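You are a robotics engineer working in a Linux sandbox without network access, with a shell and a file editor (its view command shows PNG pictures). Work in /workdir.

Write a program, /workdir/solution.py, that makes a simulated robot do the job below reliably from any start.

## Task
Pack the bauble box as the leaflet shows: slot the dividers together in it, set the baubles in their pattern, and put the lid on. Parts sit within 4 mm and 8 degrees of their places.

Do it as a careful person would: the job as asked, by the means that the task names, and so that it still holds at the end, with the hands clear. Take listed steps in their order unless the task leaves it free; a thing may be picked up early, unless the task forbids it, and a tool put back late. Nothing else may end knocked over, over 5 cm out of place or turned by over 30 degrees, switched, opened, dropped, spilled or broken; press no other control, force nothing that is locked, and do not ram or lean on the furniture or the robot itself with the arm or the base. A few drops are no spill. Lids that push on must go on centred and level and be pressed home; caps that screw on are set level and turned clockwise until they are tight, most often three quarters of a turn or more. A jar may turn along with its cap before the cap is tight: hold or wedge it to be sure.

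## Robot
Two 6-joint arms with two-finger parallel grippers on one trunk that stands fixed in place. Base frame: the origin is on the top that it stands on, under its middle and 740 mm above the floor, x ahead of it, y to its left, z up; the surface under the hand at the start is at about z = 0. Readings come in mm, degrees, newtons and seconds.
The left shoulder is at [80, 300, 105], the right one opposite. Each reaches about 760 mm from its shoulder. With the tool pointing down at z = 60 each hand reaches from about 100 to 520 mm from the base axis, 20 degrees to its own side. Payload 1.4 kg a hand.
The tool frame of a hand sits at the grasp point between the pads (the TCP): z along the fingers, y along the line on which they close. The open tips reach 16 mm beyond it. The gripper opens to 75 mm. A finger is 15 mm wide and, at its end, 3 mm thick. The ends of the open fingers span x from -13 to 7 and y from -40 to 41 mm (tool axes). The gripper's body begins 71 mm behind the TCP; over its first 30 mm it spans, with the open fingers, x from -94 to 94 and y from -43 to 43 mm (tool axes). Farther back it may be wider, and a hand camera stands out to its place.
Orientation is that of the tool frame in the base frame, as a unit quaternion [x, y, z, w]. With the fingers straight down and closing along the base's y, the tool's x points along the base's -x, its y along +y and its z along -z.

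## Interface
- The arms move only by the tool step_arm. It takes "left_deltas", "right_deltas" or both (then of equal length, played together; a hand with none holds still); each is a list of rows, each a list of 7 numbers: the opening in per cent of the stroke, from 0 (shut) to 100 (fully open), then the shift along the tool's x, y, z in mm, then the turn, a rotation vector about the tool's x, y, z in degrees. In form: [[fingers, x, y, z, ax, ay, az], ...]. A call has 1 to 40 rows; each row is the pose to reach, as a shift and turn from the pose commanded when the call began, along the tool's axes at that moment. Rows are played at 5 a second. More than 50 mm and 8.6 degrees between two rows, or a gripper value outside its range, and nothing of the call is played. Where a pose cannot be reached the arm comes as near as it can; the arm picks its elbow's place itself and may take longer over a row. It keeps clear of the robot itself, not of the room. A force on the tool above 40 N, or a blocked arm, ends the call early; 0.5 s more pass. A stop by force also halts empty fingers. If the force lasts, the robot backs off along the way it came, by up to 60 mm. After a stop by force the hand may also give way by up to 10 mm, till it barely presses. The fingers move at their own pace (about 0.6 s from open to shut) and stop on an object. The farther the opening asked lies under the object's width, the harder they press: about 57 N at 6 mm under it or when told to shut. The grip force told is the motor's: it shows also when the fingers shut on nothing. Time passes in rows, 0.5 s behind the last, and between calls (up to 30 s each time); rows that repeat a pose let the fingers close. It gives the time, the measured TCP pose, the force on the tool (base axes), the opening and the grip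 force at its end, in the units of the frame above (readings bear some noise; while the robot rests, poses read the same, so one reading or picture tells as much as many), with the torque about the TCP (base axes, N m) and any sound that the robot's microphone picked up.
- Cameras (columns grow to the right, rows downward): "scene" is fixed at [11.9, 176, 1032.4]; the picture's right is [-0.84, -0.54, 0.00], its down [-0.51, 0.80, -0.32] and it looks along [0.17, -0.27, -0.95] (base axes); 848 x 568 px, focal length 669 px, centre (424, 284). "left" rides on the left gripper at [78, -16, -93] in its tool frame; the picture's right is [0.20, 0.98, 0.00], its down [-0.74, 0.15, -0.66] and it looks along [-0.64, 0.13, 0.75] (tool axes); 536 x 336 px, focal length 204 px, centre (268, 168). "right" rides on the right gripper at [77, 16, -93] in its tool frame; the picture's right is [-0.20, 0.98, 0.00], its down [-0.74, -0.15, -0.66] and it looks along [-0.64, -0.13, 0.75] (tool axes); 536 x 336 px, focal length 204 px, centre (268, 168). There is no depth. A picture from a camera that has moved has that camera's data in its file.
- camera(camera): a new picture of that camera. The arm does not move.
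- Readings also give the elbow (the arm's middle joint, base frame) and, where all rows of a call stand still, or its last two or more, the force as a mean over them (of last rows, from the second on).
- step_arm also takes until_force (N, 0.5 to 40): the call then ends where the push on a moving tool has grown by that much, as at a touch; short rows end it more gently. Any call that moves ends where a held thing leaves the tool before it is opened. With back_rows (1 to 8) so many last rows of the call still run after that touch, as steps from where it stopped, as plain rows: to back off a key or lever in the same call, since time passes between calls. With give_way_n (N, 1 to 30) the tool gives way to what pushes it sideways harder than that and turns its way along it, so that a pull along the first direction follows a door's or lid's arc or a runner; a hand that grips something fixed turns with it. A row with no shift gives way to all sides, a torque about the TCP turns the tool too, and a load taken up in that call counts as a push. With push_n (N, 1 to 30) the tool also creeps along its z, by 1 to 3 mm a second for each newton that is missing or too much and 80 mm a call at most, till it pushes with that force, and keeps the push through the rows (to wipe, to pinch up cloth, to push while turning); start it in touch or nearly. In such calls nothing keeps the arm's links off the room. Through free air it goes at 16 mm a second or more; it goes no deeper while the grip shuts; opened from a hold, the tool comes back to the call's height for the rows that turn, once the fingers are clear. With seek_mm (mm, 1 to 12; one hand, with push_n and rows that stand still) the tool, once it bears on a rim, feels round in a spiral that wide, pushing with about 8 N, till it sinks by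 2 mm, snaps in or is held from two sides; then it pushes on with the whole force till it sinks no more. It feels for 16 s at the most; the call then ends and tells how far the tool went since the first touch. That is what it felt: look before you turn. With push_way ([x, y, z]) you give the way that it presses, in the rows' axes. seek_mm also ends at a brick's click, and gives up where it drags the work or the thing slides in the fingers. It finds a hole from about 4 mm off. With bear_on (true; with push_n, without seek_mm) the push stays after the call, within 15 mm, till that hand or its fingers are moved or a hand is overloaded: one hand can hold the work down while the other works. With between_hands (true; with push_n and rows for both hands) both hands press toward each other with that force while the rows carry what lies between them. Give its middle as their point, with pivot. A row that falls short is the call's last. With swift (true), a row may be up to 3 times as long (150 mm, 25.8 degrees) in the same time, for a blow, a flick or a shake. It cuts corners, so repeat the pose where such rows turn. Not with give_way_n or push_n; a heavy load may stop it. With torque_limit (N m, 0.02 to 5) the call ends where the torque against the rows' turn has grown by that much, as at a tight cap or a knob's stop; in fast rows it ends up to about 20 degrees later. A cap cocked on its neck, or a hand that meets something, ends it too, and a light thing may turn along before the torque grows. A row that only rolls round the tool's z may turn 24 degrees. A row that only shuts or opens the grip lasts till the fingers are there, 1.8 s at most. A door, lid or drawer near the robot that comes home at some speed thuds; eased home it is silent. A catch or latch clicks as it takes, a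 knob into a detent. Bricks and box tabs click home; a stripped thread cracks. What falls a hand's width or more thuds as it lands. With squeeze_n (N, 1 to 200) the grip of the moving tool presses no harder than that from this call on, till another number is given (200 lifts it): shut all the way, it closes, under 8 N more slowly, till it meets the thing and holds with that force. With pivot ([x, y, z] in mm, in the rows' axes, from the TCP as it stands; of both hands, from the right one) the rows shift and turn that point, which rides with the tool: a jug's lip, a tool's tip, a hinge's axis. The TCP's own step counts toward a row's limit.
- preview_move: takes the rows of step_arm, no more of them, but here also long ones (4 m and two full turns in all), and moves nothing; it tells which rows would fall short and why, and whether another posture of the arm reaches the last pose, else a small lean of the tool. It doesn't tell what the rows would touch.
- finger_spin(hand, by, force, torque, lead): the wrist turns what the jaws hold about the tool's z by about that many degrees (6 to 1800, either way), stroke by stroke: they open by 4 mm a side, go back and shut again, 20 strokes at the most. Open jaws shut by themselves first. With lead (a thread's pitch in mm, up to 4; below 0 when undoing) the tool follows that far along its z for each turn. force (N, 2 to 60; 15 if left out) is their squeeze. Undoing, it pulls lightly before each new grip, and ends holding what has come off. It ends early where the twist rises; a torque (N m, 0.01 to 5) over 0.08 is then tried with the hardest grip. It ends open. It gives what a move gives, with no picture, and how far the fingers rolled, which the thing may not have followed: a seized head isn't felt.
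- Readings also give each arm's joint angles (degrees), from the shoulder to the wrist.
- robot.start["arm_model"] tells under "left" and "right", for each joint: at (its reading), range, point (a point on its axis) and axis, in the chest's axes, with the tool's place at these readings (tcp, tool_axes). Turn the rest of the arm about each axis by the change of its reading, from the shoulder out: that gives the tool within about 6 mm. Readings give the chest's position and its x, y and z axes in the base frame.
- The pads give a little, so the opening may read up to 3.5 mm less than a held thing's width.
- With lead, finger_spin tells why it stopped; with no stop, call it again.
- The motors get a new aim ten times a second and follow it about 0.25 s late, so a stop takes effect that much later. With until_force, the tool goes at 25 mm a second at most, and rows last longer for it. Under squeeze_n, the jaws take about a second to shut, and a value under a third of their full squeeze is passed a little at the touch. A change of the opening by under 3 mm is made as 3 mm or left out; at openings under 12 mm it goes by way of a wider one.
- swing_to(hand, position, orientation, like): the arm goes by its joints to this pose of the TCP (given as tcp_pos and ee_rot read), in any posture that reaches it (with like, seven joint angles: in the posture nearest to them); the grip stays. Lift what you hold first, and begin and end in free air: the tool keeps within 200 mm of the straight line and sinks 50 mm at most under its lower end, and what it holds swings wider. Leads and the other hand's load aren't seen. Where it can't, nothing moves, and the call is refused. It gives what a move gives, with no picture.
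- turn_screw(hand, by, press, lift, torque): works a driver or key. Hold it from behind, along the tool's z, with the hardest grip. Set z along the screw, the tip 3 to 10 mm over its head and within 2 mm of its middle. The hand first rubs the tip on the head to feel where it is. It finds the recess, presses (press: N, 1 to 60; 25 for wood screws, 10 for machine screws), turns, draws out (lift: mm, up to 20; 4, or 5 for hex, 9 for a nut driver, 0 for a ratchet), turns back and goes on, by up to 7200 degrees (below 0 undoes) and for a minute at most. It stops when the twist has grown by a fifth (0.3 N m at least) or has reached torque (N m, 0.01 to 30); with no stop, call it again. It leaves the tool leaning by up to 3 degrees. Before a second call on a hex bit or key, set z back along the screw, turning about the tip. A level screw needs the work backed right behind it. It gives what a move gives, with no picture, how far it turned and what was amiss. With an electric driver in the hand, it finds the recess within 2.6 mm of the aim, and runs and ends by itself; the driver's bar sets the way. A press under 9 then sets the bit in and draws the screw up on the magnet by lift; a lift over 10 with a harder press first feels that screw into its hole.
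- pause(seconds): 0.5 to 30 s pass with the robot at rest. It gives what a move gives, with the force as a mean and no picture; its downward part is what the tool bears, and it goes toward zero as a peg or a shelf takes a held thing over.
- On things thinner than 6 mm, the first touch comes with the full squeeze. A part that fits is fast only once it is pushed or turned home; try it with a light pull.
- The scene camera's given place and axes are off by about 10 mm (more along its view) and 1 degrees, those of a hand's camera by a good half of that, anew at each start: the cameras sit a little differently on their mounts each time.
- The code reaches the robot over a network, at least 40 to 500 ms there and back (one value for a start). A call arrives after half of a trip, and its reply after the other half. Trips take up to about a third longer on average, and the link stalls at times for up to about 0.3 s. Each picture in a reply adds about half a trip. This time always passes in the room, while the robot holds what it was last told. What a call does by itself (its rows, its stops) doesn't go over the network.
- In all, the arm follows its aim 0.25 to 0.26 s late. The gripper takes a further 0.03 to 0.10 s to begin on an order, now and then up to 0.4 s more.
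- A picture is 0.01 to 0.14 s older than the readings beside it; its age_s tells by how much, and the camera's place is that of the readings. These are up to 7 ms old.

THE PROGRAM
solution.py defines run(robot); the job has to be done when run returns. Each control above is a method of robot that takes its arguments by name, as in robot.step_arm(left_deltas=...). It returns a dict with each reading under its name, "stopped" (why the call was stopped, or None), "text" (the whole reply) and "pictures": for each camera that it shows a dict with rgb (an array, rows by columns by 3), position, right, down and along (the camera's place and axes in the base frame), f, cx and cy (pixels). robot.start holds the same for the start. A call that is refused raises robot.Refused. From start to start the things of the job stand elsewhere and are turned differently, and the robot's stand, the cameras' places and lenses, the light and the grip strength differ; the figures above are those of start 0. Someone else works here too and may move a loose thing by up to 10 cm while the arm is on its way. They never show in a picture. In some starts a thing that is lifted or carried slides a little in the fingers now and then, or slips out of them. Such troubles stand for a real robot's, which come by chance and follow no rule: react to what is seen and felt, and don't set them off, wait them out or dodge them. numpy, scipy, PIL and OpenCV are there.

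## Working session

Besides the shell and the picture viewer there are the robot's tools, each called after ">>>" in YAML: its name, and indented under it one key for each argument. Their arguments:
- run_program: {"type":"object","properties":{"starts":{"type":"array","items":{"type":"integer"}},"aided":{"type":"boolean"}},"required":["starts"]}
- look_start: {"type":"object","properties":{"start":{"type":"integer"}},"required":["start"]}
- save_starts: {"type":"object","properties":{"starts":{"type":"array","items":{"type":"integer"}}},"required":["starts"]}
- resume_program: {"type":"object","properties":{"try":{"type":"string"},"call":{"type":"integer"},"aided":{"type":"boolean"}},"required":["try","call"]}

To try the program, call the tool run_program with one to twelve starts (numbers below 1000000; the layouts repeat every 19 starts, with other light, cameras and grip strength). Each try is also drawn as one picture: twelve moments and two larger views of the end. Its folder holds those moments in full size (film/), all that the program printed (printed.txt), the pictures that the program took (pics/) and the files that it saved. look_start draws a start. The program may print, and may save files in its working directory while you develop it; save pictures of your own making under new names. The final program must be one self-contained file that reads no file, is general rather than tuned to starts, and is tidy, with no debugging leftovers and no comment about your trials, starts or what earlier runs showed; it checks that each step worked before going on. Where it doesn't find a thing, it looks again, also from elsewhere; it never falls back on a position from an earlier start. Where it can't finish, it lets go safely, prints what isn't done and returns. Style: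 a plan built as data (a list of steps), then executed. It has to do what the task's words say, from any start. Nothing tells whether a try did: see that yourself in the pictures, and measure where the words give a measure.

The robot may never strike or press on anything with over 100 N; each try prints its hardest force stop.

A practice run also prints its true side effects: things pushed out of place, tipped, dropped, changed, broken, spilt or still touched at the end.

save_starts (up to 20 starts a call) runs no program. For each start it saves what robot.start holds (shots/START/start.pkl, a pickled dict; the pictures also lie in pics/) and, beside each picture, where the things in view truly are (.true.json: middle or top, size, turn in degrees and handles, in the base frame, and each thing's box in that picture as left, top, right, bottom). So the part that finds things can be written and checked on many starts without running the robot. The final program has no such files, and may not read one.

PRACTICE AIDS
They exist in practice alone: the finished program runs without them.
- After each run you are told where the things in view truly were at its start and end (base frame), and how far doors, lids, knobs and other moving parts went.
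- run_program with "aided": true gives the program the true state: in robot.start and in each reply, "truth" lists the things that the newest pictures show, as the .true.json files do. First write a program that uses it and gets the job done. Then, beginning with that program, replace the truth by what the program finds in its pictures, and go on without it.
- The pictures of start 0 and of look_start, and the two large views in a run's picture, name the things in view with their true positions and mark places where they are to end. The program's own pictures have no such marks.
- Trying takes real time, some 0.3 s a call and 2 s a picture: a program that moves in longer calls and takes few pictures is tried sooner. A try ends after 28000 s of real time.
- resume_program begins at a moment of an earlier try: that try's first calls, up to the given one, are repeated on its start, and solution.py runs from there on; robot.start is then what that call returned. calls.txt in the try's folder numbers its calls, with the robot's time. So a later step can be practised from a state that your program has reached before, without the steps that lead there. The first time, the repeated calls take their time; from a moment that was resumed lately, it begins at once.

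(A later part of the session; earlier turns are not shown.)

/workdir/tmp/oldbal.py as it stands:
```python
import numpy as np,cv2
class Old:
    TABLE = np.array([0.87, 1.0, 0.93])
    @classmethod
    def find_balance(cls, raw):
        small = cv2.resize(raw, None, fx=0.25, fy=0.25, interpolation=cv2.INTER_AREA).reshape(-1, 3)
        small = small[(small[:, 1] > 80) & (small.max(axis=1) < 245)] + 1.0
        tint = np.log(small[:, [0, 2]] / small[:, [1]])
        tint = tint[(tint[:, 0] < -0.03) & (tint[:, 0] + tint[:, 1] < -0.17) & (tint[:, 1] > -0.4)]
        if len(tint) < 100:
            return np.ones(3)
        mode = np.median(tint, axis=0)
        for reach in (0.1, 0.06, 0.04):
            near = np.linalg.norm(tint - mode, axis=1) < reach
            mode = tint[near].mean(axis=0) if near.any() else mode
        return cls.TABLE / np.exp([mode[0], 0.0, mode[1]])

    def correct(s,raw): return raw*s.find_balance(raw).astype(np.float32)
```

```bash
cd /workdir && cat src/arm.py src/dev.py; grep -E "PRINT|!|STEP.*EXC|sits False|roll_back" runs/035_start1037/dev.txt | head -80
```

```text
# Moving an arm.


class Failure(Exception):
    """A step didn't work out; it may be tried again."""


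class Arm:
    """One arm, moved in true joint angles: the calibration and the joints' friction are allowed for."""

    JOINT_PACE = np.array([7.0, 7.0, 8.0, 8.0, 8.0, 8.0])
    STIFFNESS = np.array([80.0, 80.0, 80.0, 40.0, 20.0, 20.0])
    IN_THE_OPEN = np.array([20.0, -12.0, 98.0, 72.0, 90.0])
    GUARDED = np.array([[41, 13, -145, 31], [-40, 0, -119, 56], [-9, -32, -85, 22], [-19, 22, -98, 36]], float)
    BOWS = sorted(itertools.product((-10, 0, 6, 12, 20, 30, 42), (-40, -26, -14, 0, 5, 14, 26)), key=np.linalg.norm)

    def __init__(self, robot, side):
        self.robot, self.side, self.motors = robot, side, Chain(side)
        self.friction, self.sag = np.array([0.25, 0.65, 0.6, 0.3, 0.4, 0.3]), np.zeros(6)
        self.slack, self.read, self.held, self.fellow, self.adrift = 0.0, None, None, None, False
        self.take(robot.start)
        self.aim, self.grip = self.motors.tool(self.read), min(self.opening, 75.0)
        self.given_mount, self.balance = inverse(self.aim) @ picture_pose(robot.start["pictures"][side]), Balance()
        self.correct(np.zeros(len(Errors.SPREAD)))

    def errors_for(self, values):
        return Errors(values, self.motors, self.given_mount)

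    def correct(self, values):
        self.errors = self.errors_for(values)
        self.chain, self.mount = Chain(self.side, self.errors.stand), self.errors.mount

    def take(self, reply):
        """Keeps the readings of a reply."""
        read = np.delete(reply[f"{self.side}_joint angles"], 2).astype(float)
        finer = self.motors.solve(frame(self.motors.tool(read)[:3, :3], reply[f"{self.side}_tcp_pos"]))
        read = finer if np.abs(finer - read).max() < 0.3 else read
        if self.read is not None:
            self.slack = self.slack_after(self.slack, read[0] - self.read[0])
        self.read, self.opening, self.stopped = read, float(reply[f"{self.side}_opening"]), reply.get("stopped")
        if f"{self.side} hand out of reach" in reply.get("text", ""):
            self.stopped = self.stopped or "out of reach"

    @staticmethod
    def slack_after(slack, turn):
        return float(np.clip(slack - turn / Errors.PLAY, -1.0, 1.0))

    def read_for(self, q, slack=0.0):
        """The readings at true joint angles."""
        return q - self.errors.offsets(q - self.errors.offsets(q), slack)

    @property
    def joints(self):
        return self.read + self.errors.offsets(self.read, self.slack)

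    @property
    def pose(self):
        return self.chain.tool(self.joints)

    def margin(self, q):
        """How far true joint angles keep from the ends of their ranges."""
        read = self.read_for(q)
        return np.minimum(read - Chain.LOW, Chain.HIGH - read).min(axis=-1)

    def above(self, pose, height):
        """A tool pose raised by a height, and leant out a little if the arm is at the end of its range there.

        Near the arm's foot, fingers that point back are drawn out and straightened on the way.
        """
        near = np.linalg.norm((pose[..., :3, 3] - self.chain.base)[..., :2], axis=-1) < 150.0
        out = height * near * np.maximum(pose[..., 2, 0], 0.0) / np.maximum(-pose[..., 2, 2], 0.5)
        shift = np.multiply.outer(height, UP) - out[..., None] * unit(pose[..., :3, 2] * [1, 1, 0])
        pose = frame(pose[..., :3, :3] @ ry(-0.3 * out), pose[..., :3, 3] + shift)
        read, pivot = self.read_for(self.chain.solve(pose)), 30.0 * UP
        lean = np.clip(np.maximum(read[..., 3] - 85.0, (36.0 - read[..., 2]) / 4), 0.0, 0.09 * height)
        plane = rz(self.chain.sign * read[..., 0])
        turn = plane @ ry(-lean) @ np.swapaxes(plane, -1, -2) @ pose[..., :3, :3]
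        return frame(turn, apply(pose, pivot) - turn @ pivot)

    def balls(self, opening, loaded=True):
        hand = hand_balls(opening, self.motors.sign)
        return np.vstack([hand, self.held.balls()]) if self.held and loaded else hand

    def clearance(self, q, solids, opening=None, loaded=True):
        """Least gap of hand, load and forearm to the solids and the arm's upper part, and of the wrist to its axis."""
        tool = self.chain.tool(q)
        built = self.motors.solve(tool)
        _, elbow, hinge, _ = self.motors.links(built)
        balls = self.balls(self.opening if opening is None else opening, loaded)
        hand = (solids.gaps(apply(tool, balls[:, :3])) - balls[:, 3]).min(axis=-1)
        forearm = solids.gaps(np.stack([hinge, (hinge + elbow) / 2, elbow], axis=-2)) - [70.0, 45.0, 45.0]
        own = self.motors.from_upper_arm(built, balls, 0.0) - 30.0
        guarded = self.motors.from_upper_arm(self.read_for(q), self.GUARDED * [1, self.motors.sign, 1, 1], 75.0)
        wrist = np.linalg.norm((apply(tool, Chain.WRIST_IN_TOOL) - self.chain.base)[..., :2], axis=-1) - 35.0
        return np.min([hand, forearm.min(axis=-1), own, guarded, wrist], axis=0)

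    def solids(self, q, berth=45.0):
        """The arm's links and its hand, with a berth around them."""
        shoulder, elbow, hinge, tool = self.chain.links(q)
        joints = [shoulder, elbow, hinge, apply(tool, [-44, 0, -110])]
        return ([rod(a, b, 48.0 + berth) for a, b in zip(joints, joints[1:])]
                + [(tool @ frame(None, [3, 0, -60]), (90, 60, 65), 10.0 + berth)])

    def swing(self, q):
        """Goes to joint angles by the robot's own means, which also fixes the commanded pose."""
        read = self.read_for(q)
        aim = self.motors.tool(read)
        self.take(self.robot.swing_to(hand=self.side, position=aim[:3, 3].tolist(), like=np.insert(read, 2, 0).tolist(),
                                      orientation=Rotation.from_matrix(aim[:3, :3]).as_quat().tolist()))
        self.aim, self.adrift = self.motors.tool(self.read) if self.stopped else aim, bool(self.stopped)

    def send(self, aims, **options):
        """Plays motor angles, a row each; false if the robot stopped."""
        poses, last = [], self.motors.solve(self.aim)
        for aim in aims:
            for count in itertools.count(1):
                part = self.motors.tool(np.linspace(last, aim, count + 1))
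                if (strides(part) < [8.5, 49.0]).all():
                    break
            poses, last = poses + list(part[1:]), aim
        while poses:
            steps = np.array([offset_from(self.aim, pose) for pose in poses[:40]])
            count = int(np.argmax(np.r_[np.linalg.norm(steps[:, :3], axis=1) > 165.0, True]))
            rows = np.c_[np.full(count, self.grip / 0.75), steps[:count, 3:], steps[:count, :3]]
            self.take(self.robot.step_arm(**{f"{self.side}_deltas": rows.tolist()}, **options))
            if self.stopped:
                self.aim, self.adrift = self.motors.tool(self.read), True
                return False
            self.aim, poses = poses[count - 1], poses[count:]
        return True

    def follow(self, path, free=True, **options):
        """Follows true joint angles, a row each. In free air it learns how far the joints trail."""
        aims, last, slack, way = [], self.joints, self.slack, np.zeros(6)
        start = last
        for q in path:
            way, slack = np.clip(way + (q - last) / 0.12, -1, 1), self.slack_after(slack, q[0] - last[0])
            aims.append(self.read_for(q, slack) + self.sag + self.friction * way)
            last = q
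        done = self.send(aims, **options)
        if done and free:
            short = np.clip(last - self.joints, -0.5, 0.5) * (np.abs(last - start) > 1.0) * (np.abs(way) == 1.0)
            self.friction = np.clip(self.friction + 0.12 * short * way, 0.1, 1.6)
            self.sag = np.clip(self.sag + 0.12 * short, -1.0, 1.0)
        return done

    def line(self, *poses, pace=12.0, free=True, **options):
        """Moves the tool in straight lines through the poses, at about so many mm a row."""
        path, last = [], self.pose
        for number, pose in enumerate(poses, 1):
            turn, shift = rotvec(last[:3, :3].T @ pose[:3, :3]), pose[:3, 3] - last[:3, 3]
            count = int(np.ceil(max(np.linalg.norm(shift), 2.5 * np.linalg.norm(turn), 0.1) / pace))
            for share in shares(count, number == len(poses)):
                path.append(self.chain.solve(frame(last[:3, :3] @ rot(turn * share), last[:3, 3] + shift * share)))
            last = pose
        if self.margin(np.array(path)).min() < -1.0:
            raise Failure("a straight move is out of reach")
        return self.follow(path, free, **options)

    def settle(self, pose, across=0.9, height=1.3, tries=3):
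        """Corrects the tool's place until it is near enough to the pose."""
        for _ in range(tries):
            miss = pose[:3, 3] - self.pose[:3, 3]
            if np.hypot(miss[0], miss[1]) < across and abs(miss[2]) < height:
                return True
            self.follow([self.chain.solve(pose)], False)
        return False

    def bowed(self, start, goal, solids, room=18.0):
        """A way between joint angles, bowed up, back or out as far as the solids ask for, and the room it spares."""
        share = np.linspace(0, 1, 25)[:, None]
        near = np.minimum(self.clearance(np.array([start, goal]), solids), room)
        wanted = np.minimum(np.minimum(near[0] + 150 * share, near[1] + 150 * (1 - share)), room)[:, 0] - 2.0
        bow = np.sin(np.pi / 2 * np.clip(np.minimum(share, 1 - share) / 0.3, 0, 1))
        best = None
        for lift, back in self.BOWS:
            path = start + (goal - start) * (share ** 2 * (3 - 2 * share) if lift or back else share)
            path = path + bow * [0, -lift, back, 0, 0, 0]
            path[1:-1] += np.clip(self.read_for(path[1:-1]), Chain.LOW + 1, Chain.HIGH - 1) - self.read_for(path[1:-1])
            spare = (self.clearance(path, solids) - wanted).min()
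            if best is None or spare > best[0]:
                best = spare, path
            if spare >= 0:
                break
        return best

    def route(self, goal, solids):
        """A way through the joints to the goal: direct, or else by way of a posture in the open."""
        spare, path = self.bowed(self.joints, goal, solids)
        if spare < -4.0:
            middle = np.r_[self.IN_THE_OPEN, (self.joints[5] + goal[5]) / 2]
            spares, legs = zip(self.bowed(self.joints, middle, solids), self.bowed(middle, goal, solids))
            if min(spares) > spare:
                spare, path = min(spares), np.vstack(legs)
        if spare < -12.0:
            raise Failure("no clear way for the arm")
        return path

    def go(self, goal, solids, **options):
        """Moves through free air to a tool pose or to joint angles."""
        path = self.route(self.chain.solve(goal) if goal.ndim == 2 else goal, solids)
        cost = np.c_[strides(self.chain.tool(path)) / [7.8, 42.0], np.abs(np.diff(path, axis=0)) / self.JOINT_PACE]
        run = np.r_[0.0, np.cumsum(cost.max(axis=1) + 1e-6)]
        stops = run[-1] * shares(int(np.ceil(run[-1])), True)
        if not self.follow(np.column_stack([np.interp(stops, run, joint) for joint in path.T]), **options):
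            raise Failure(f"the {self.side} arm stopped: {self.stopped}")
        if self.adrift or np.abs(path[-1] - self.joints).max() > 5.0:
            self.swing(path[-1])

    def set_grip(self, opening, **options):
        """Opens or shuts the fingers while the arm keeps its place, and waits till they rest."""
        self.grip, here = opening, self.read + self.sag
        for _ in range(4):
            before = self.opening
            self.send([here], **options)
            if min(abs(self.opening - before), abs(self.opening - opening) - 1.0) < 0.8:
                break

    def yielding(self, force):
        """How far the motors' aims must lie beyond the joints for the tool to push with a force."""
        places = self.chain.tool(self.joints + np.vstack([np.zeros(6), 0.01 * np.eye(6)]))[:, :3, 3]
        return np.degrees(np.degrees((places[1:] - places[0]) / 10.0) @ force / self.STIFFNESS)

    def press(self, force, rows=2):
        """Pushes down with about so many newtons, and eases off again."""
        here, beyond = self.read + self.sag, self.yielding(-force * UP)
        done = self.send([here + share * beyond for share in [0.25, 0.5, 0.75] + [1.0] * rows])
        lowest = self.pose
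        self.send([self.read + self.sag + share * beyond for share in (0.5 * done, 0.0)])
        return lowest

    def look(self):
        view = View(self.robot.camera(camera=self.side)["pictures"][self.side], self.balance, self.opening)
        view.pose, view.tool, view.arm, view.state = self.pose @ self.mount, self.pose, self, (self.read, self.slack)
        view.other_joints = self.fellow.joints
        return view


def strides(poses):
    """The turn and the shift from each pose to the next."""
    return np.linalg.norm(np.reshape([offset_from(a, b) for a, b in zip(poses, poses[1:])], (-1, 2, 3)), axis=2)


def shares(count, ease):
    """Parts of a way for so many rows; eased, one more row slows down at the end."""
    if not ease:
        return np.arange(1, count + 1) / count
    return np.r_[np.arange(1, count) / count, 1.0 - 0.25 / count, 1.0]


import pickle, time, builtins, traceback
np.set_printoptions(precision=1, suppress=True, linewidth=200)
_log = None; LAST = {}
def log(*a):
    builtins.print(f'{SPY.t:6.1f} #{SPY.n} p{SPY.pics}', *a, file=_log); _log.flush()
class Keeper(pickle.Pickler):
    def persistent_id(s, o):
        if o is SPY or o is SPY._r: return 'robot'
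        if isinstance(o, type) and globals().get(o.__name__) is o: return 'G:' + o.__name__
        if isinstance(o, Step): return f'S:{PLAN.index(o)}'
        if callable(o) and not isinstance(o, type) and getattr(o, '__name__', '') == 'misses_of': return 'none'
def print(*a):
    builtins.print(*a); log('PRINT', *a)
    try: Keeper(open(f'state{SPY.n}.pkl', 'wb')).dump(SPY.W)
    except Exception as e: log('nodump', repr(e))
class Spy:
    """development only: logs every call"""
    def __init__(s, robot):
        s._r, s.start, s.Refused = robot, robot.start, robot.Refused
        s.truth, s.t, s.last = robot.start.get('truth'), robot.start['t'], robot.start
        s.f = open('log.pkl', 'wb'); s.calls = open('moves.pkl', 'wb'); s.n = 0; s.tags = []; s.W = None; s.pics = 0
    def __getattr__(s, name):
        def call(**kw):
            r = getattr(s._r, name)(**kw); s.n += 1; tag = '/'.join(s.tags[-2:])
            s.t = r.get('t', s.t)
            if name == 'camera':
                s.truth = r.get('truth'); c = kw['camera']; a = s.W.arms.get(c)
                pickle.dump(dict(tag=tag, cam=c, call=s.n, pic=r['pictures'][c], truth=s.truth, read=a and a.read, slack=a and a.slack, tool=a and a.pose,
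                    camera=a and a.pose @ a.mount, given=a and a.given_mount, opening=a and a.opening, box=s.W.box,
                    held=a and a.held and (a.held.thing.name, a.held.in_hand)), s.f); s.f.flush(); s.pics += 1
            elif name != 'preview_move':
                s.last = r
                pickle.dump((s.n, name, tag, kw, {k: v for k, v in r.items() if k not in ('pictures', 'truth')}), s.calls); s.calls.flush()
                extra = [l for l in r['text'].split('\n') if l and not l.startswith(('left_', 'right_', 'chest', 't:', 'stops so far', 'head pan')) and 'joints allow' not in l]
                if extra or r.get('stopped'): log('   !', r.get('stopped'), *extra)
            return r
        return call
def true_of(thing, pose):
    T = [t for t in SPY.truth or [] if thing.NAME in t['name'] and 'box' not in t['name'] and (thing.NAME == 'lid' or thing.colour in t['name'])]
    if not T: return ''
    c = apply(pose, [0, 0, {'divider': 20, 'bauble': 3, 'lid': 21}[thing.NAME]])
    t = min(T, key=lambda t: np.linalg.norm(t['centre'] - c))
    yaw = '' if thing.NAME == 'bauble' else f" dyaw {wrap(yaw_of(pose) - t['yaw'], 90):.1f}"
    return f"| est-true {c - t['centre']} tilt {angle_between(pose[:3, 2], UP):.0f}/{t['tilt']}{yaw}"
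def in_box(thing, place):
    B = [t for t in SPY.truth or [] if t['name'] == 'bauble box']
    if not B: return ''
    yaw = yaw_of(SPY.W.box); box = flat_pose(*B[0]['centre'][:2], 0, yaw + wrap(B[0]['yaw'] - yaw, 90))
    return 'SLOT' + true_of(thing, box @ place)
def spy_on(owner, name, after=None, tag=True):
    f = owner[name] if isinstance(owner, dict) else getattr(owner, name)
    def g(*a, **k):
        if tag: SPY.tags.append(name)
        r = 'EXC'
        try:
            r = f(*a, **k); return r
        finally:
            if tag: SPY.tags.pop()
            if after:
                try: after(r, *a, **k)
                except Exception as e: log('devlog', name, repr(e))
    if isinstance(owner, dict): owner[name] = g
    else: setattr(owner, name, g)
def _box(r, W, view, **k):
    B = [t for t in SPY.truth or [] if t['name'] == 'bauble box']
    if r is None: log('    box not seen')
    elif not B or np.linalg.norm(r[:2, 3] - B[0]['centre'][:2]) > 2 or abs(r[2, 3]) > 1.5: log('    box', r[:3, 3], f'yaw {yaw_of(r):.1f} tilt {angle_between(r[:3, 2], UP):.1f} lanes {W.lanes:.1f}', *[(t['centre'], t['yaw']) for t in B])
def _held(r, g):
    p = g.arm.pose @ g.in_hand; t = g.thing; x = ''
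    if t.NAME == 'divider': x = f"fit {None if LAST.get('seen') is None else offset_from(g.in_hand, LAST['seen'])}"
    log('    held', f'open {g.arm.opening}', g.in_hand[:3, 3], true_of(t, p), x)
def _line(r, arm, *poses, **k):
    if SPY.tags[-1:] and SPY.tags[-1] in ('slide_home', 'wiggle', 'come_down') and np.abs(arm.pose[:3, 3] - poses[-1][:3, 3]).max() > 3.5: log('      line', SPY.tags[-1], f'z {poses[-1][2, 3]:.0f} miss', arm.pose[:3, 3] - poses[-1][:3, 3], offset_from(poses[-1], arm.pose)[:3], 'F', SPY.last[arm.side + '_force'])
_run = run
def run(robot):
    global SPY, _log
    _log = open('dev.txt', 'w'); SPY = Spy(robot); G = globals()
    init = World.__init__
    def init2(W, *a): SPY.W = W; init(W, *a)
    World.__init__ = init2
    spy_on(G, 'fit_held_divider', lambda r, *a: LAST.update(seen=r), False); spy_on(Sphere, '__init__', lambda r, s, *a, **k: LAST.update(sphere=s), False)
    spy_on(G, 'best_axis', lambda r, e: LAST.update(axis=f'{angle_between(r, UP):.0f} ev {e.max():.1f}'), False)
    spy_on(World, 'calibrate'); spy_on(World, 'search')
    spy_on(World, 'survey', lambda r, W: [log('known', t.name, t.place, true_of(t, t.pose)) for t in W.loose] + [log('leaflet', W.leaflet_foot, 'left edge', W.left_edge)])
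    spy_on(World, 'see_box', _box, False)
    spy_on(World, 'inspect', lambda r, W, t: log('  inspect', t.name, r, t.place, true_of(t, t.pose)))
    spy_on(G, 'pick', lambda r, W, g: log('  pick', r, g.arm.side, g.thing.name, f'cost {g.cost:.0f} rel {angle_between(g.in_hand[:3, 2], -UP):.0f} open {g.arm.opening}', g.arm.joints))
    spy_on(Grasp, 'look', _held, False)
    spy_on(G, 'bring_over', lambda r, W, g, p: log('  over', r is not None, g.arm.joints)); spy_on(G, 'put_down', lambda r, *a: log('  put_down', r))
    spy_on(G, 'roll_back', lambda r, *a: log('  roll_back', r)); spy_on(G, 'relay', lambda r, *a: log('  relay', r)); spy_on(G, 'come_down', lambda r, arm, pose, *a: log('     down', arm.pose[:3, 3] - pose[:3, 3]))
    spy_on(G, 'empty_dimple', lambda r, v, d: log('    dimple', d, r))
    spy_on(G, 'slide_home', lambda r, *a: log('  slide_home', r)); spy_on(G, 'wiggle'); spy_on(Arm, 'line', _line, False)
    spy_on(Arm, 'press', lambda r, arm, *a: log('      press', r[:3, 3], 'after', arm.pose[:3, 3]))
    for K in (Divider, Bauble, Lid):
        spy_on(K, 'refit', lambda r, t, W, v: log('    refit', r, t.place, true_of(t, t.pose), f'raw {angle_between(best_axis(t.evidence), UP):.0f} ev {t.evidence.max():.2f} ' + ' '.join(f'{getattr(LAST["sphere"], k):.2f}' for k in ('sight', 'support', 'filled')) if t.NAME == 'bauble' else ''), False)
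        spy_on(K, 'sits', lambda r, t, W, p: log('  sits', r, LAST.get('axis') if t.NAME == 'bauble' else t.place, in_box(t, p)))
    def stop(r, W, s):
        if SPY.pics > 220: raise SystemError('too long')
    _note = World.note
    def note(W, v): stop(0, 0, 0); _note(W, v)
    World.note = note
    spy_on(G, 'do', lambda r, W, s: log('STEP', s.name, r)); spy_on(World, 'box_stays', lambda r, W, v: log('    stays', r)); spy_on(G, 'recover', lambda r, *a, **k: log('  recover', r))
    if robot.start['t'] > 50:
        def resumed(W):
            W.calibrate(); T = {}
            for arm in W.arms.values():
                W.go(arm, np.array([10.0, 0, 95, 70, 90, 0])); arm.look(); T.update({(t['name'], tuple(t['centre'])): t for t in SPY.truth})
            SPY.camera(camera='scene'); T.update({(t['name'], tuple(t['centre'])): t for t in SPY.truth})
            B = [t for t in T.values() if t['name'] == 'bauble box'][0]; W.box = flat_pose(*B['centre'][:2], 0, B['yaw']); W.lanes = 1.0
            for step in PLAN:
                c = apply(W.box @ step.place, [0, 0, {'divider': 20, 'bauble': 3, 'lid': 21}[step.kind.NAME]])
                if any(step.kind.NAME in t['name'] and 'box' not in t['name'] and np.linalg.norm(c - t['centre']) < 6 for t in T.values()):
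                    W.packed[step] = step.kind(step.colour, W.box @ step.place, 1.0); W.done.add(step)
            for t in json.load(open(f"/workdir/shots/{int(os.getcwd().split('start')[-1].split('_')[0]) % 19}/pics/000_scene.true.json"))['things']:
                if 'divider' in t['name']: W.loose.append(Divider(t['name'].split()[0], flat_pose(*t['centre'][:2], 6, t['yaw'])))
            W.place_board('red'); W.place_board('green'); W.loose = []
            log('resumed with', len(W.packed), W.boards.keys()); W.search(W.all_known, 8)
        import json, os
        World.survey = resumed
    if robot.start['t'] > 50:
        SPY.start = dict(robot.start); SPY.start['pictures'] = {}
        for c in ('left', 'right'):
            r = robot.camera(camera=c); SPY.start['pictures'][c] = r['pictures'][c]
            for k, v in r.items():
                if k != 'pictures': SPY.start.setdefault(k, v)
        log('start keys', list(SPY.start))
    try: _run(SPY)
    except Exception: print(traceback.format_exc())
    builtins.print('end t', SPY.t, 'pics', SPY.pics)
 265.7 #149 p37    ! None right hand out of reach, approached as far as the arm can: row 3 (row 3: the arm would meet the robot's body; short by 4.0 mm and 0.0 degrees)
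 266.6 #150 p37    ! None right hand out of reach, approached as far as the arm can: row 1 (row 1: the arm would meet the robot's body; short by 8.0 mm and 1.0 degrees)
 267.4 #151 p37    ! None right hand out of reach, approached as far as the arm can: row 1 (row 1: the arm would meet the robot's body; short by 7.0 mm and 1.0 degrees)
 457.2 #286 p68 STEP red bauble in the first corner EXC
 457.2 #286 p68 PRINT red bauble in the first corner: the red bauble doesn't lie as it did
 639.9 #404 p95   sits False 34 ev 3.9 SLOT| est-true [-4.8 -2.6 -1. ] tilt 0/18
 639.9 #404 p95 STEP red bauble in the third corner EXC
 639.9 #404 p95 PRINT red bauble in the third corner: the red bauble in the third corner doesn't sit right
 667.7 #418 p97   roll_back None
 686.0 #430 p99   roll_back None
 701.5 #440 p101   roll_back None
 705.0 #442 p102   roll_back EXC
 705.0 #442 p102 STEP red bauble in the third corner EXC
 705.0 #442 p102 PRINT red bauble in the third corner: no hand can reach the red bauble
 717.4 #447 p103   roll_back EXC
 717.4 #447 p103 STEP red bauble in the third corner EXC
 717.4 #447 p103 PRINT red bauble in the third corner: no hand can reach the red bauble
 726.4 #450 p104   roll_back EXC
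 726.4 #450 p104 STEP red bauble in the third corner EXC
 726.4 #450 p104 PRINT red bauble in the third corner: no hand can reach the red bauble
 735.4 #453 p105   roll_back EXC
 735.4 #453 p105 STEP red bauble in the third corner EXC
 735.4 #453 p105 PRINT red bauble in the third corner: no hand can reach the red bauble
 744.2 #456 p106   roll_back EXC
 744.2 #456 p106 STEP red bauble in the third corner EXC
 744.2 #456 p106 PRINT red bauble in the third corner: no hand can reach the red bauble
 753.3 #459 p107   roll_back EXC
 753.3 #459 p107 STEP red bauble in the third corner EXC
 753.3 #459 p107 PRINT red bauble in the third corner: no hand can reach the red bauble
 762.0 #462 p108   roll_back EXC
 762.0 #462 p108 STEP red bauble in the third corner EXC
 762.0 #462 p108 PRINT red bauble in the third corner: no hand can reach the red bauble
 767.0 #463 p108 PRINT Not done: red bauble in the third corner; red bauble in the fourth corner; pink lid on the box
```

```bash
cd /workdir && awk '$1>600 && $1<730' runs/035_start1037/dev.txt | cut -c1-220; cat tmp/sheet.py; cat tmp/lib.py
```

```text
 601.5 #375 p87      down [-0.2  0.   0.1]
 606.6 #379 p88   sits True 2 ev 3.4 SLOT| est-true [-0.6  0.8  0. ] tilt 0/0
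 606.6 #379 p88 STEP red bauble in the second corner None
 609.5 #381 p89     refit True [ 291.4 -285.    30.2] | est-true [-0.6 -1.   0.2] tilt 0/0 raw 1 ev 2.82 1.00 1.00 0.95
 609.5 #381 p89   inspect the red bauble True [ 291.4 -285.    30.2] | est-true [-0.6 -1.   0.2] tilt 0/0
 612.7 #383 p90     refit True [ 293.2 -285.    30. ] | est-true [ 1.2 -1.   0. ] tilt 0/0 raw 1 ev 5.25 1.00 0.98 0.84
 616.3 #385 p90      down [ 0.3  0.6 -1. ]
 619.0 #389 p91     held open 7.4 [ 7.  -0.1 35.2] | est-true [-0.9 -0.5  0.4] tilt 0/2 
 621.3 #390 p91   pick None right the red bauble cost 0 rel 15 open 7.4 [  4.7 -16.2 118.7  63.4  91.1   4.2]
 624.2 #392 p92     held open 7.4 [ 6.5 -0.2 35.1] | est-true [ 0.2 -1.3 -0.1] tilt 1/0 
 624.2 #392 p92   over True [52.  13.4 90.3 60.8 88.2 -3.4]
 629.7 #396 p92      down [-0.2 -0.8  0.1]
 639.9 #404 p95   sits False 34 ev 3.9 SLOT| est-true [-4.8 -2.6 -1. ] tilt 0/18
 639.9 #404 p95 STEP red bauble in the third corner EXC
 639.9 #404 p95 PRINT red bauble in the third corner: the red bauble in the third corner doesn't sit right
 645.1 #405 p95   recover None
 648.6 #407 p96     refit True [296.8 -19.2  22.4] | est-true [-0.5  0.4 -0.7] tilt 19/18 raw 19 ev 3.14 1.00 0.80 0.83
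 648.6 #407 p96   inspect the red bauble True [296.8 -19.2  22.4] | est-true [-0.5  0.4 -0.7] tilt 19/18
 657.1 #410 p97     refit False [296.8 -19.2  22.4] | est-true [-0.5  0.4 -0.7] tilt 19/18 raw 19 ev 3.14 0.42 0.64 0.49
 662.1 #414 p97       line come_down z 55 miss [ 1.2 -4.4  4.5] [ 0.4 -1.1 -0. ] F [-0.2, -0.4, 4.3]
 663.8 #416 p97      down [ 1.4 -4.3  4.4]
 667.7 #418 p97   roll_back None
 671.1 #420 p98     refit True [296.5 -16.3  22. ] | est-true [ 0.1  1.6 -0.2] tilt 22/20 raw 22 ev 3.41 0.92 0.89 0.85
 671.1 #420 p98   inspect the red bauble True [296.5 -16.3  22. ] | est-true [ 0.1  1.6 -0.2] tilt 22/20
 675.5 #422 p99     refit False [296.5 -16.3  22. ] | est-true [ 0.1  1.6 -0.2] tilt 22/20 raw 22 ev 3.41 0.37 0.50 0.46
 680.4 #426 p99       line come_down z 54 miss [ 2.7 -2.   5.4] [-0.3 -0.8 -0.1] F [-0.3, 1.1, 4.5]
 682.1 #428 p99      down [ 2.9 -4.5  4.7]
 686.0 #430 p99   roll_back None
 688.8 #432 p100     refit True [297.9 -16.8  22.2] | est-true [ 0.8  1.1 -0. ] tilt 25/24 raw 25 ev 3.71 0.73 1.00 0.82
 688.8 #432 p100   inspect the red bauble True [297.9 -16.8  22.2] | est-true [ 0.8  1.1 -0. ] tilt 25/24
 692.6 #434 p101     refit False [297.9 -16.8  22.2] | est-true [ 0.8  1.1 -0. ] tilt 25/24 raw 25 ev 3.71 0.38 0.57 0.46
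 695.8 #436 p101       line come_down z 54 miss [ 0.8 -3.7  4.7] [ 0.3 -0.7 -0. ] F [0.2, 0.6, 4.4]
 697.5 #438 p101      down [ 1.  -3.6  4.5]
 701.5 #440 p101   roll_back None
 705.0 #442 p102     refit True [297.9 -16.8  22.2] | est-true [ 4.2  6.1 -0. ] tilt 25/0 raw 25 ev 2.32 0.70 0.36 0.80
 705.0 #442 p102   inspect the red bauble True [297.9 -16.8  22.2] | est-true [ 4.2  6.1 -0. ] tilt 25/0
 705.0 #442 p102   roll_back EXC
 705.0 #442 p102 STEP red bauble in the third corner EXC
 705.0 #442 p102 PRINT red bauble in the third corner: no hand can reach the red bauble
 713.7 #445 p102   recover None
 717.4 #447 p103     refit True [297.9 -16.8  22.2] | est-true [ 4.4  6.1 -0. ] tilt 23/0 raw 23 ev 5.34 0.82 0.24 0.85
 717.4 #447 p103   inspect the red bauble True [297.9 -16.8  22.2] | est-true [ 4.4  6.1 -0. ] tilt 23/0
 717.4 #447 p103   roll_back EXC
 717.4 #447 p103 STEP red bauble in the third corner EXC
 717.4 #447 p103 PRINT red bauble in the third corner: no hand can reach the red bauble
 722.2 #448 p103   recover None
 726.4 #450 p104     refit True [297.9 -16.8  22.2] | est-true [4.3 6.1 0. ] tilt 23/0 raw 23 ev 8.14 0.80 0.19 0.85
 726.4 #450 p104   inspect the red bauble True [297.9 -16.8  22.2] | est-true [4.3 6.1 0. ] tilt 23/0
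 726.4 #450 p104   roll_back EXC
 726.4 #450 p104 STEP red bauble in the third corner EXC
 726.4 #450 p104 PRINT red bauble in the third corner: no hand can reach the red bauble
import pickle,sys,cv2,numpy as np
def sheet(ims,path,cols=3):
    h=max(i.shape[0] for i in ims);w=max(i.shape[1] for i in ims)
    rows=-(-len(ims)//cols)
    out=np.zeros((rows*h,cols*w,3),np.uint8)
    for k,i in enumerate(ims): out[k//cols*h:k//cols*h+i.shape[0],k%cols*w:k%cols*w+i.shape[1]]=i
    cv2.imwrite(path,out)
if __name__=='__main__':
    from lib import loadlog
    log=loadlog(int(sys.argv[1]))
    sel=eval(sys.argv[2]) if len(sys.argv)>2 else range(len(log))
    sc=float(sys.argv[3]) if len(sys.argv)>3 else 1
    ims=[]
    for k in sel:
        e=log[k]; im=cv2.resize(e['pic']['rgb'][...,::-1],(int(536*sc),int(336*sc)),interpolation=cv2.INTER_CUBIC if e['cam']!='scene' else cv2.INTER_AREA)
        cv2.putText(im,f"{k} {e['tag']}",(4,im.shape[0]-6),0,.6,(0,255,255),2); ims.append(im)
    sheet(ims,'/workdir/tmp/s.png',int(sys.argv[4]) if len(sys.argv)>4 else 3)
import pickle,json,glob,os,sys
for _f in open('/workdir/src/ORDER').read().split():
    if os.path.exists(f'/workdir/src/{_f}'): exec(compile(open(f'/workdir/src/{_f}').read(),_f,'exec'))
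from sheet import sheet
np.set_printoptions(precision=2,suppress=True,linewidth=200)
def start(i): return pickle.load(open(f'/workdir/shots/{i}/start.pkl','rb'))
def truth(i,c='scene'): return json.load(open(f'/workdir/shots/{i}/pics/000_{c}.true.json'))['things']
def loadlog(r,name='log'):
    f=open(glob.glob(f'/workdir/runs/{r:03d}_*/{name}.pkl')[0],'rb'); out=[]
    try:
        while True: out.append(pickle.load(f))
    except (EOFError,pickle.UnpicklingError): pass
    out=out[0] if isinstance(out[0],list) else out
    if name=='log':
        B={c:Balance() for c in ('left','right','scene')}
        for e in out: e['bal']=B[e['cam']]
    return out
from oldbal import Old
def vw(e,bal=None):
    v=View(e['pic'],bal or e.get('bal') or Old(),e.get('opening') or 75.); v.pose=e['camera']; v.tool=e['tool']; return v
def bgr(v,s=1): return cv2.resize(np.clip(v.rgb[...,::-1],0,255).astype(np.uint8),None,fx=s,fy=s,interpolation=cv2.INTER_CUBIC)
def dots(im,px,s=1,col=(0,255,255),r=1):
    for p in np.reshape(px,(-1,2)):
        if abs(p).max()<3000: cv2.circle(im,(int(round(((p[0]+.5)*s-.5)*16)),int(round(((p[1]+.5)*s-.5)*16))),r*16,col,-1,cv2.LINE_AA,4)
def label(im,t): cv2.putText(im,str(t),(4,im.shape[0]-6),0,.55,(0,255,255),2); return im
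```

```bash
cd /workdir/tmp && python3 sheet.py 3537 "[92,93,95,96,97,99,100,101,102]" 1.0 3
```

```text
(no output)
```

View /workdir/tmp/s.png

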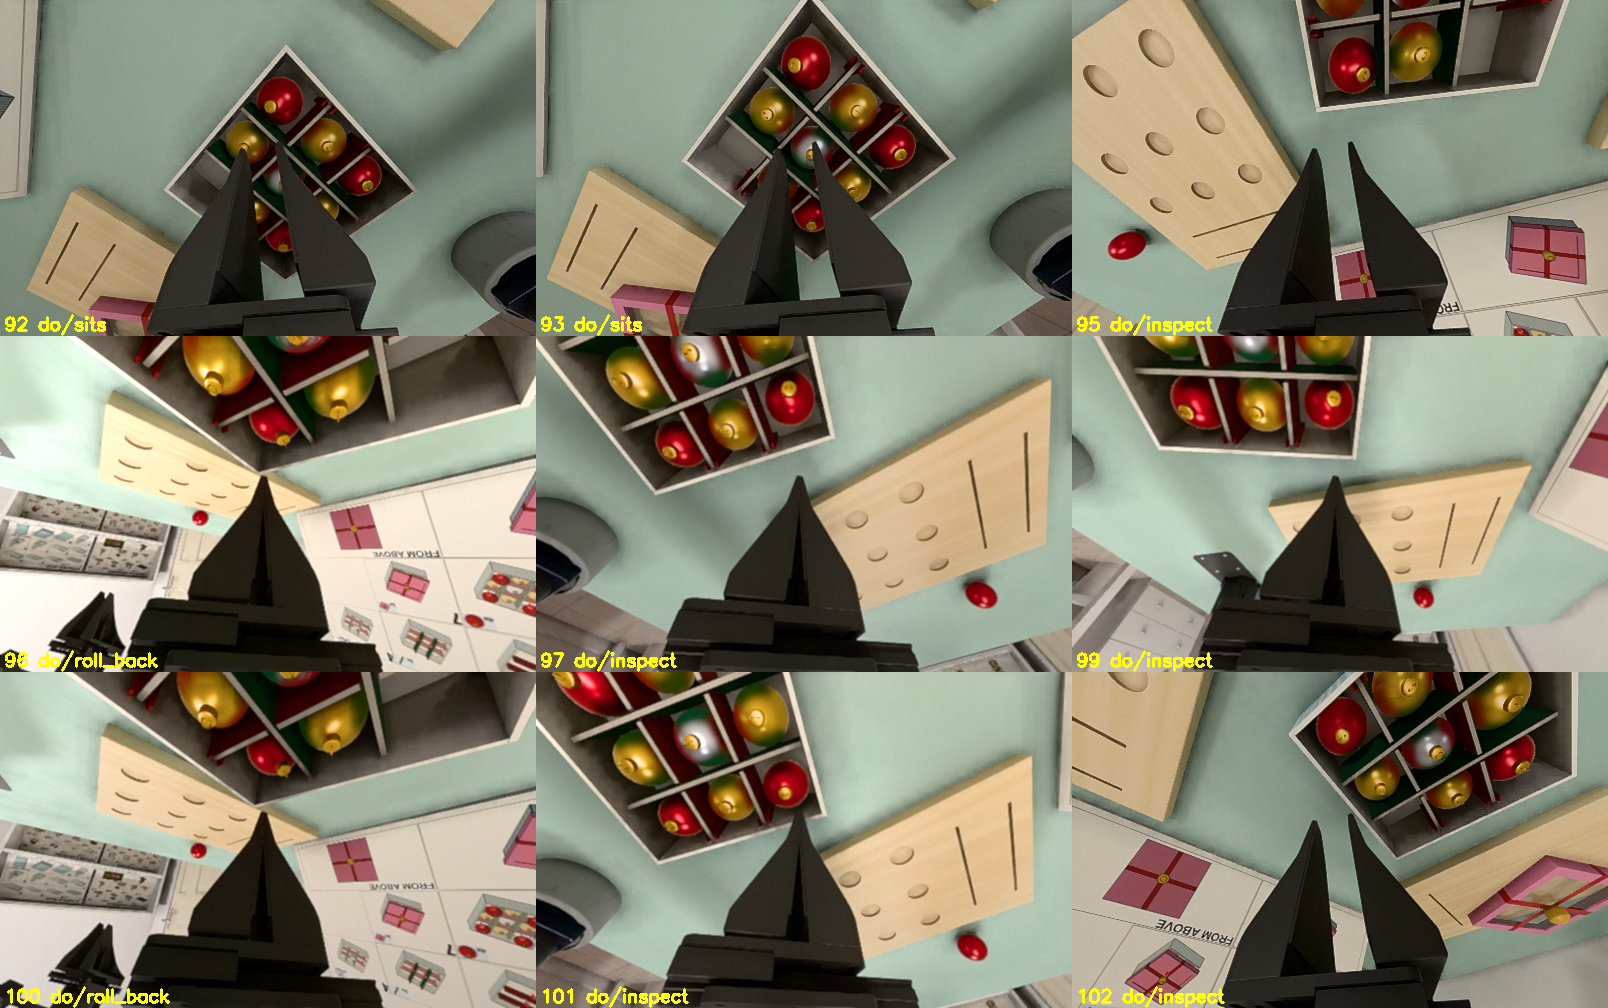

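```bash
cd /workdir && for d in runs/02[0-9]_start* runs/03[0-9]_start*; do [ -L $d ] && continue; if grep -qE "sits False|roll_back" $d/dev.txt 2>/dev/null; then echo "== $d"; grep -E -A0 "sits False|roll_back" $d/dev.txt | cut -c1-150 | head -12; fi; done
```

```text
== runs/022_start20
 657.2 #364 p85   sits False (np.float64(33.86487264084757), np.float64(1.4415317903384708)) SLOT| est-true [-4.6 -0.5  0. ] tilt 0/20
== runs/022_start31
 859.0 #520 p110   sits False (np.float64(10.4077987694834), np.float64(7.3516440318585445)) SLOT| est-true [ 3.  -2.1  0. ] tilt 0/0
--
 902.5 #553 p117   sits False (np.float64(12.842609302634125), np.float64(7.733778432085693)) SLOT| est-true [ 5.  -1.1  0. ] tilt 0/0
== runs/023_start20
 807.8 #77 p33   sits False (np.float64(39.13325425208757), np.float64(1.2139939459179996)) SLOT| est-true [-4.6 -0.5  0. ] tilt 0/20
--
 950.7 #153 p48   sits False (np.float64(33.17252775349851), np.float64(2.6204350248782453)) SLOT| est-true [ 2.5 -3.2  0. ] tilt 0/31
--
 975.1 #171 p57   sits False (np.float64(33.15156932363265), np.float64(2.809583454091866)) SLOT| est-true [ 2.5 -3.2  0. ] tilt 0/31
== runs/024_start20
 811.4 #77 p33   sits False (np.float64(32.607723014471425), np.float64(3.6325517136020817)) SLOT| est-true [-4.6 -0.5  0. ] tilt 0/20
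--
 945.1 #147 p48   sits False (np.float64(53.96060364532445), np.float64(0.6543292595176454)) SLOT| est-true [-5.6 -0.3  0. ] tilt 0/30
--
 969.1 #165 p57   sits False (np.float64(54.52931671602962), np.float64(0.5381240867445826)) SLOT| est-true [-5.6 -0.3  0. ] tilt 0/30
== runs/025_start20
 806.3 #75 p33   sits False (np.float64(41.19616542420965), np.float64(1.1209017762513762)) SLOT| est-true [-4.6 -0.5  0. ] tilt 0/20
--
 881.8 #113 p42   sits False (np.float64(39.81256787451683), np.float64(3.240231487635539)) SLOT| est-true [0.4 4.5 0. ] tilt 0/31
--
 905.9 #131 p51   sits False (np.float64(44.48733528718718), np.float64(1.9601701985044973)) SLOT| est-true [0.4 4.5 0. ] tilt 0/31
== runs/026_start20
 812.3 #75 p33   sits False (np.float64(33.51389423658604), np.float64(1.7445093111241405)) SLOT| est-true [-4.6 -0.5  0. ] tilt 0/20
--
 839.4 #89 p35   roll_back None
== runs/027_start38
 395.6 #274 p66   sits False 29 ev 5.0 SLOT| est-true [ 2.  -4.6 -1. ] tilt 0/19
--
 414.6 #285 p68   roll_back None
== runs/027_start39
 660.7 #352 p81   sits False 30 ev 5.9 SLOT| est-true [-4.6  0.7 -1. ] tilt 0/17
--
 685.9 #363 p83   roll_back None
== runs/027_start45
 709.5 #450 p97   sits False 1 ev 5.2 SLOT| est-true [-6.1 -4.   0. ] tilt 0/21
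--
 736.0 #464 p101   roll_back None
--
 750.6 #474 p103   roll_back None
--
 766.3 #485 p105   roll_back None
--
 783.4 #496 p107   roll_back None
--
 791.4 #502 p110   sits False 48 ev 3.3 SLOT| est-true [-6.8 -5.1  0. ] tilt 0/28
--
== runs/027_start46
 580.0 #367 p88   sits False 10 ev 9.6 SLOT| est-true [ 2.6 -2.2  0. ] tilt 0/0
--
 654.7 #418 p101   sits False 25 ev 6.1 SLOT| est-true [-2.8 -1.4 -1. ] tilt 0/16
--
 675.3 #430 p103   roll_back None
== runs/027_start47
 738.1 #409 p86   sits False 29 ev 2.6 SLOT| est-true [-1.8  3.3 -1. ] tilt 0/17
--
 768.5 #422 p88   roll_back None
== runs/035_start1037
 639.9 #404 p95   sits False 34 ev 3.9 SLOT| est-true [-4.8 -2.6 -1. ] tilt 0/18
--
 667.7 #418 p97   roll_back None
--
 686.0 #430 p99   roll_back None
--
 701.5 #440 p101   roll_back None
--
 705.0 #442 p102   roll_back EXC
--
 717.4 #447 p103   roll_back EXC
--
== runs/035_start1047
 569.0 #317 p81   sits False 29 ev 7.0 SLOT| est-true [-4.4 -2.9 -1. ] tilt 0/16
--
 592.8 #328 p83   roll_back None
== runs/035_start1096
 452.4 #267 p62   sits False 24 ev 5.9 SLOT| est-true [-3.4 -0.4 -1. ] tilt 0/15
--
 475.6 #279 p64   roll_back None
--
 492.9 #292 p66   roll_back None
--
 507.0 #302 p68   roll_back None
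--
 533.1 #315 p71   roll_back None
```

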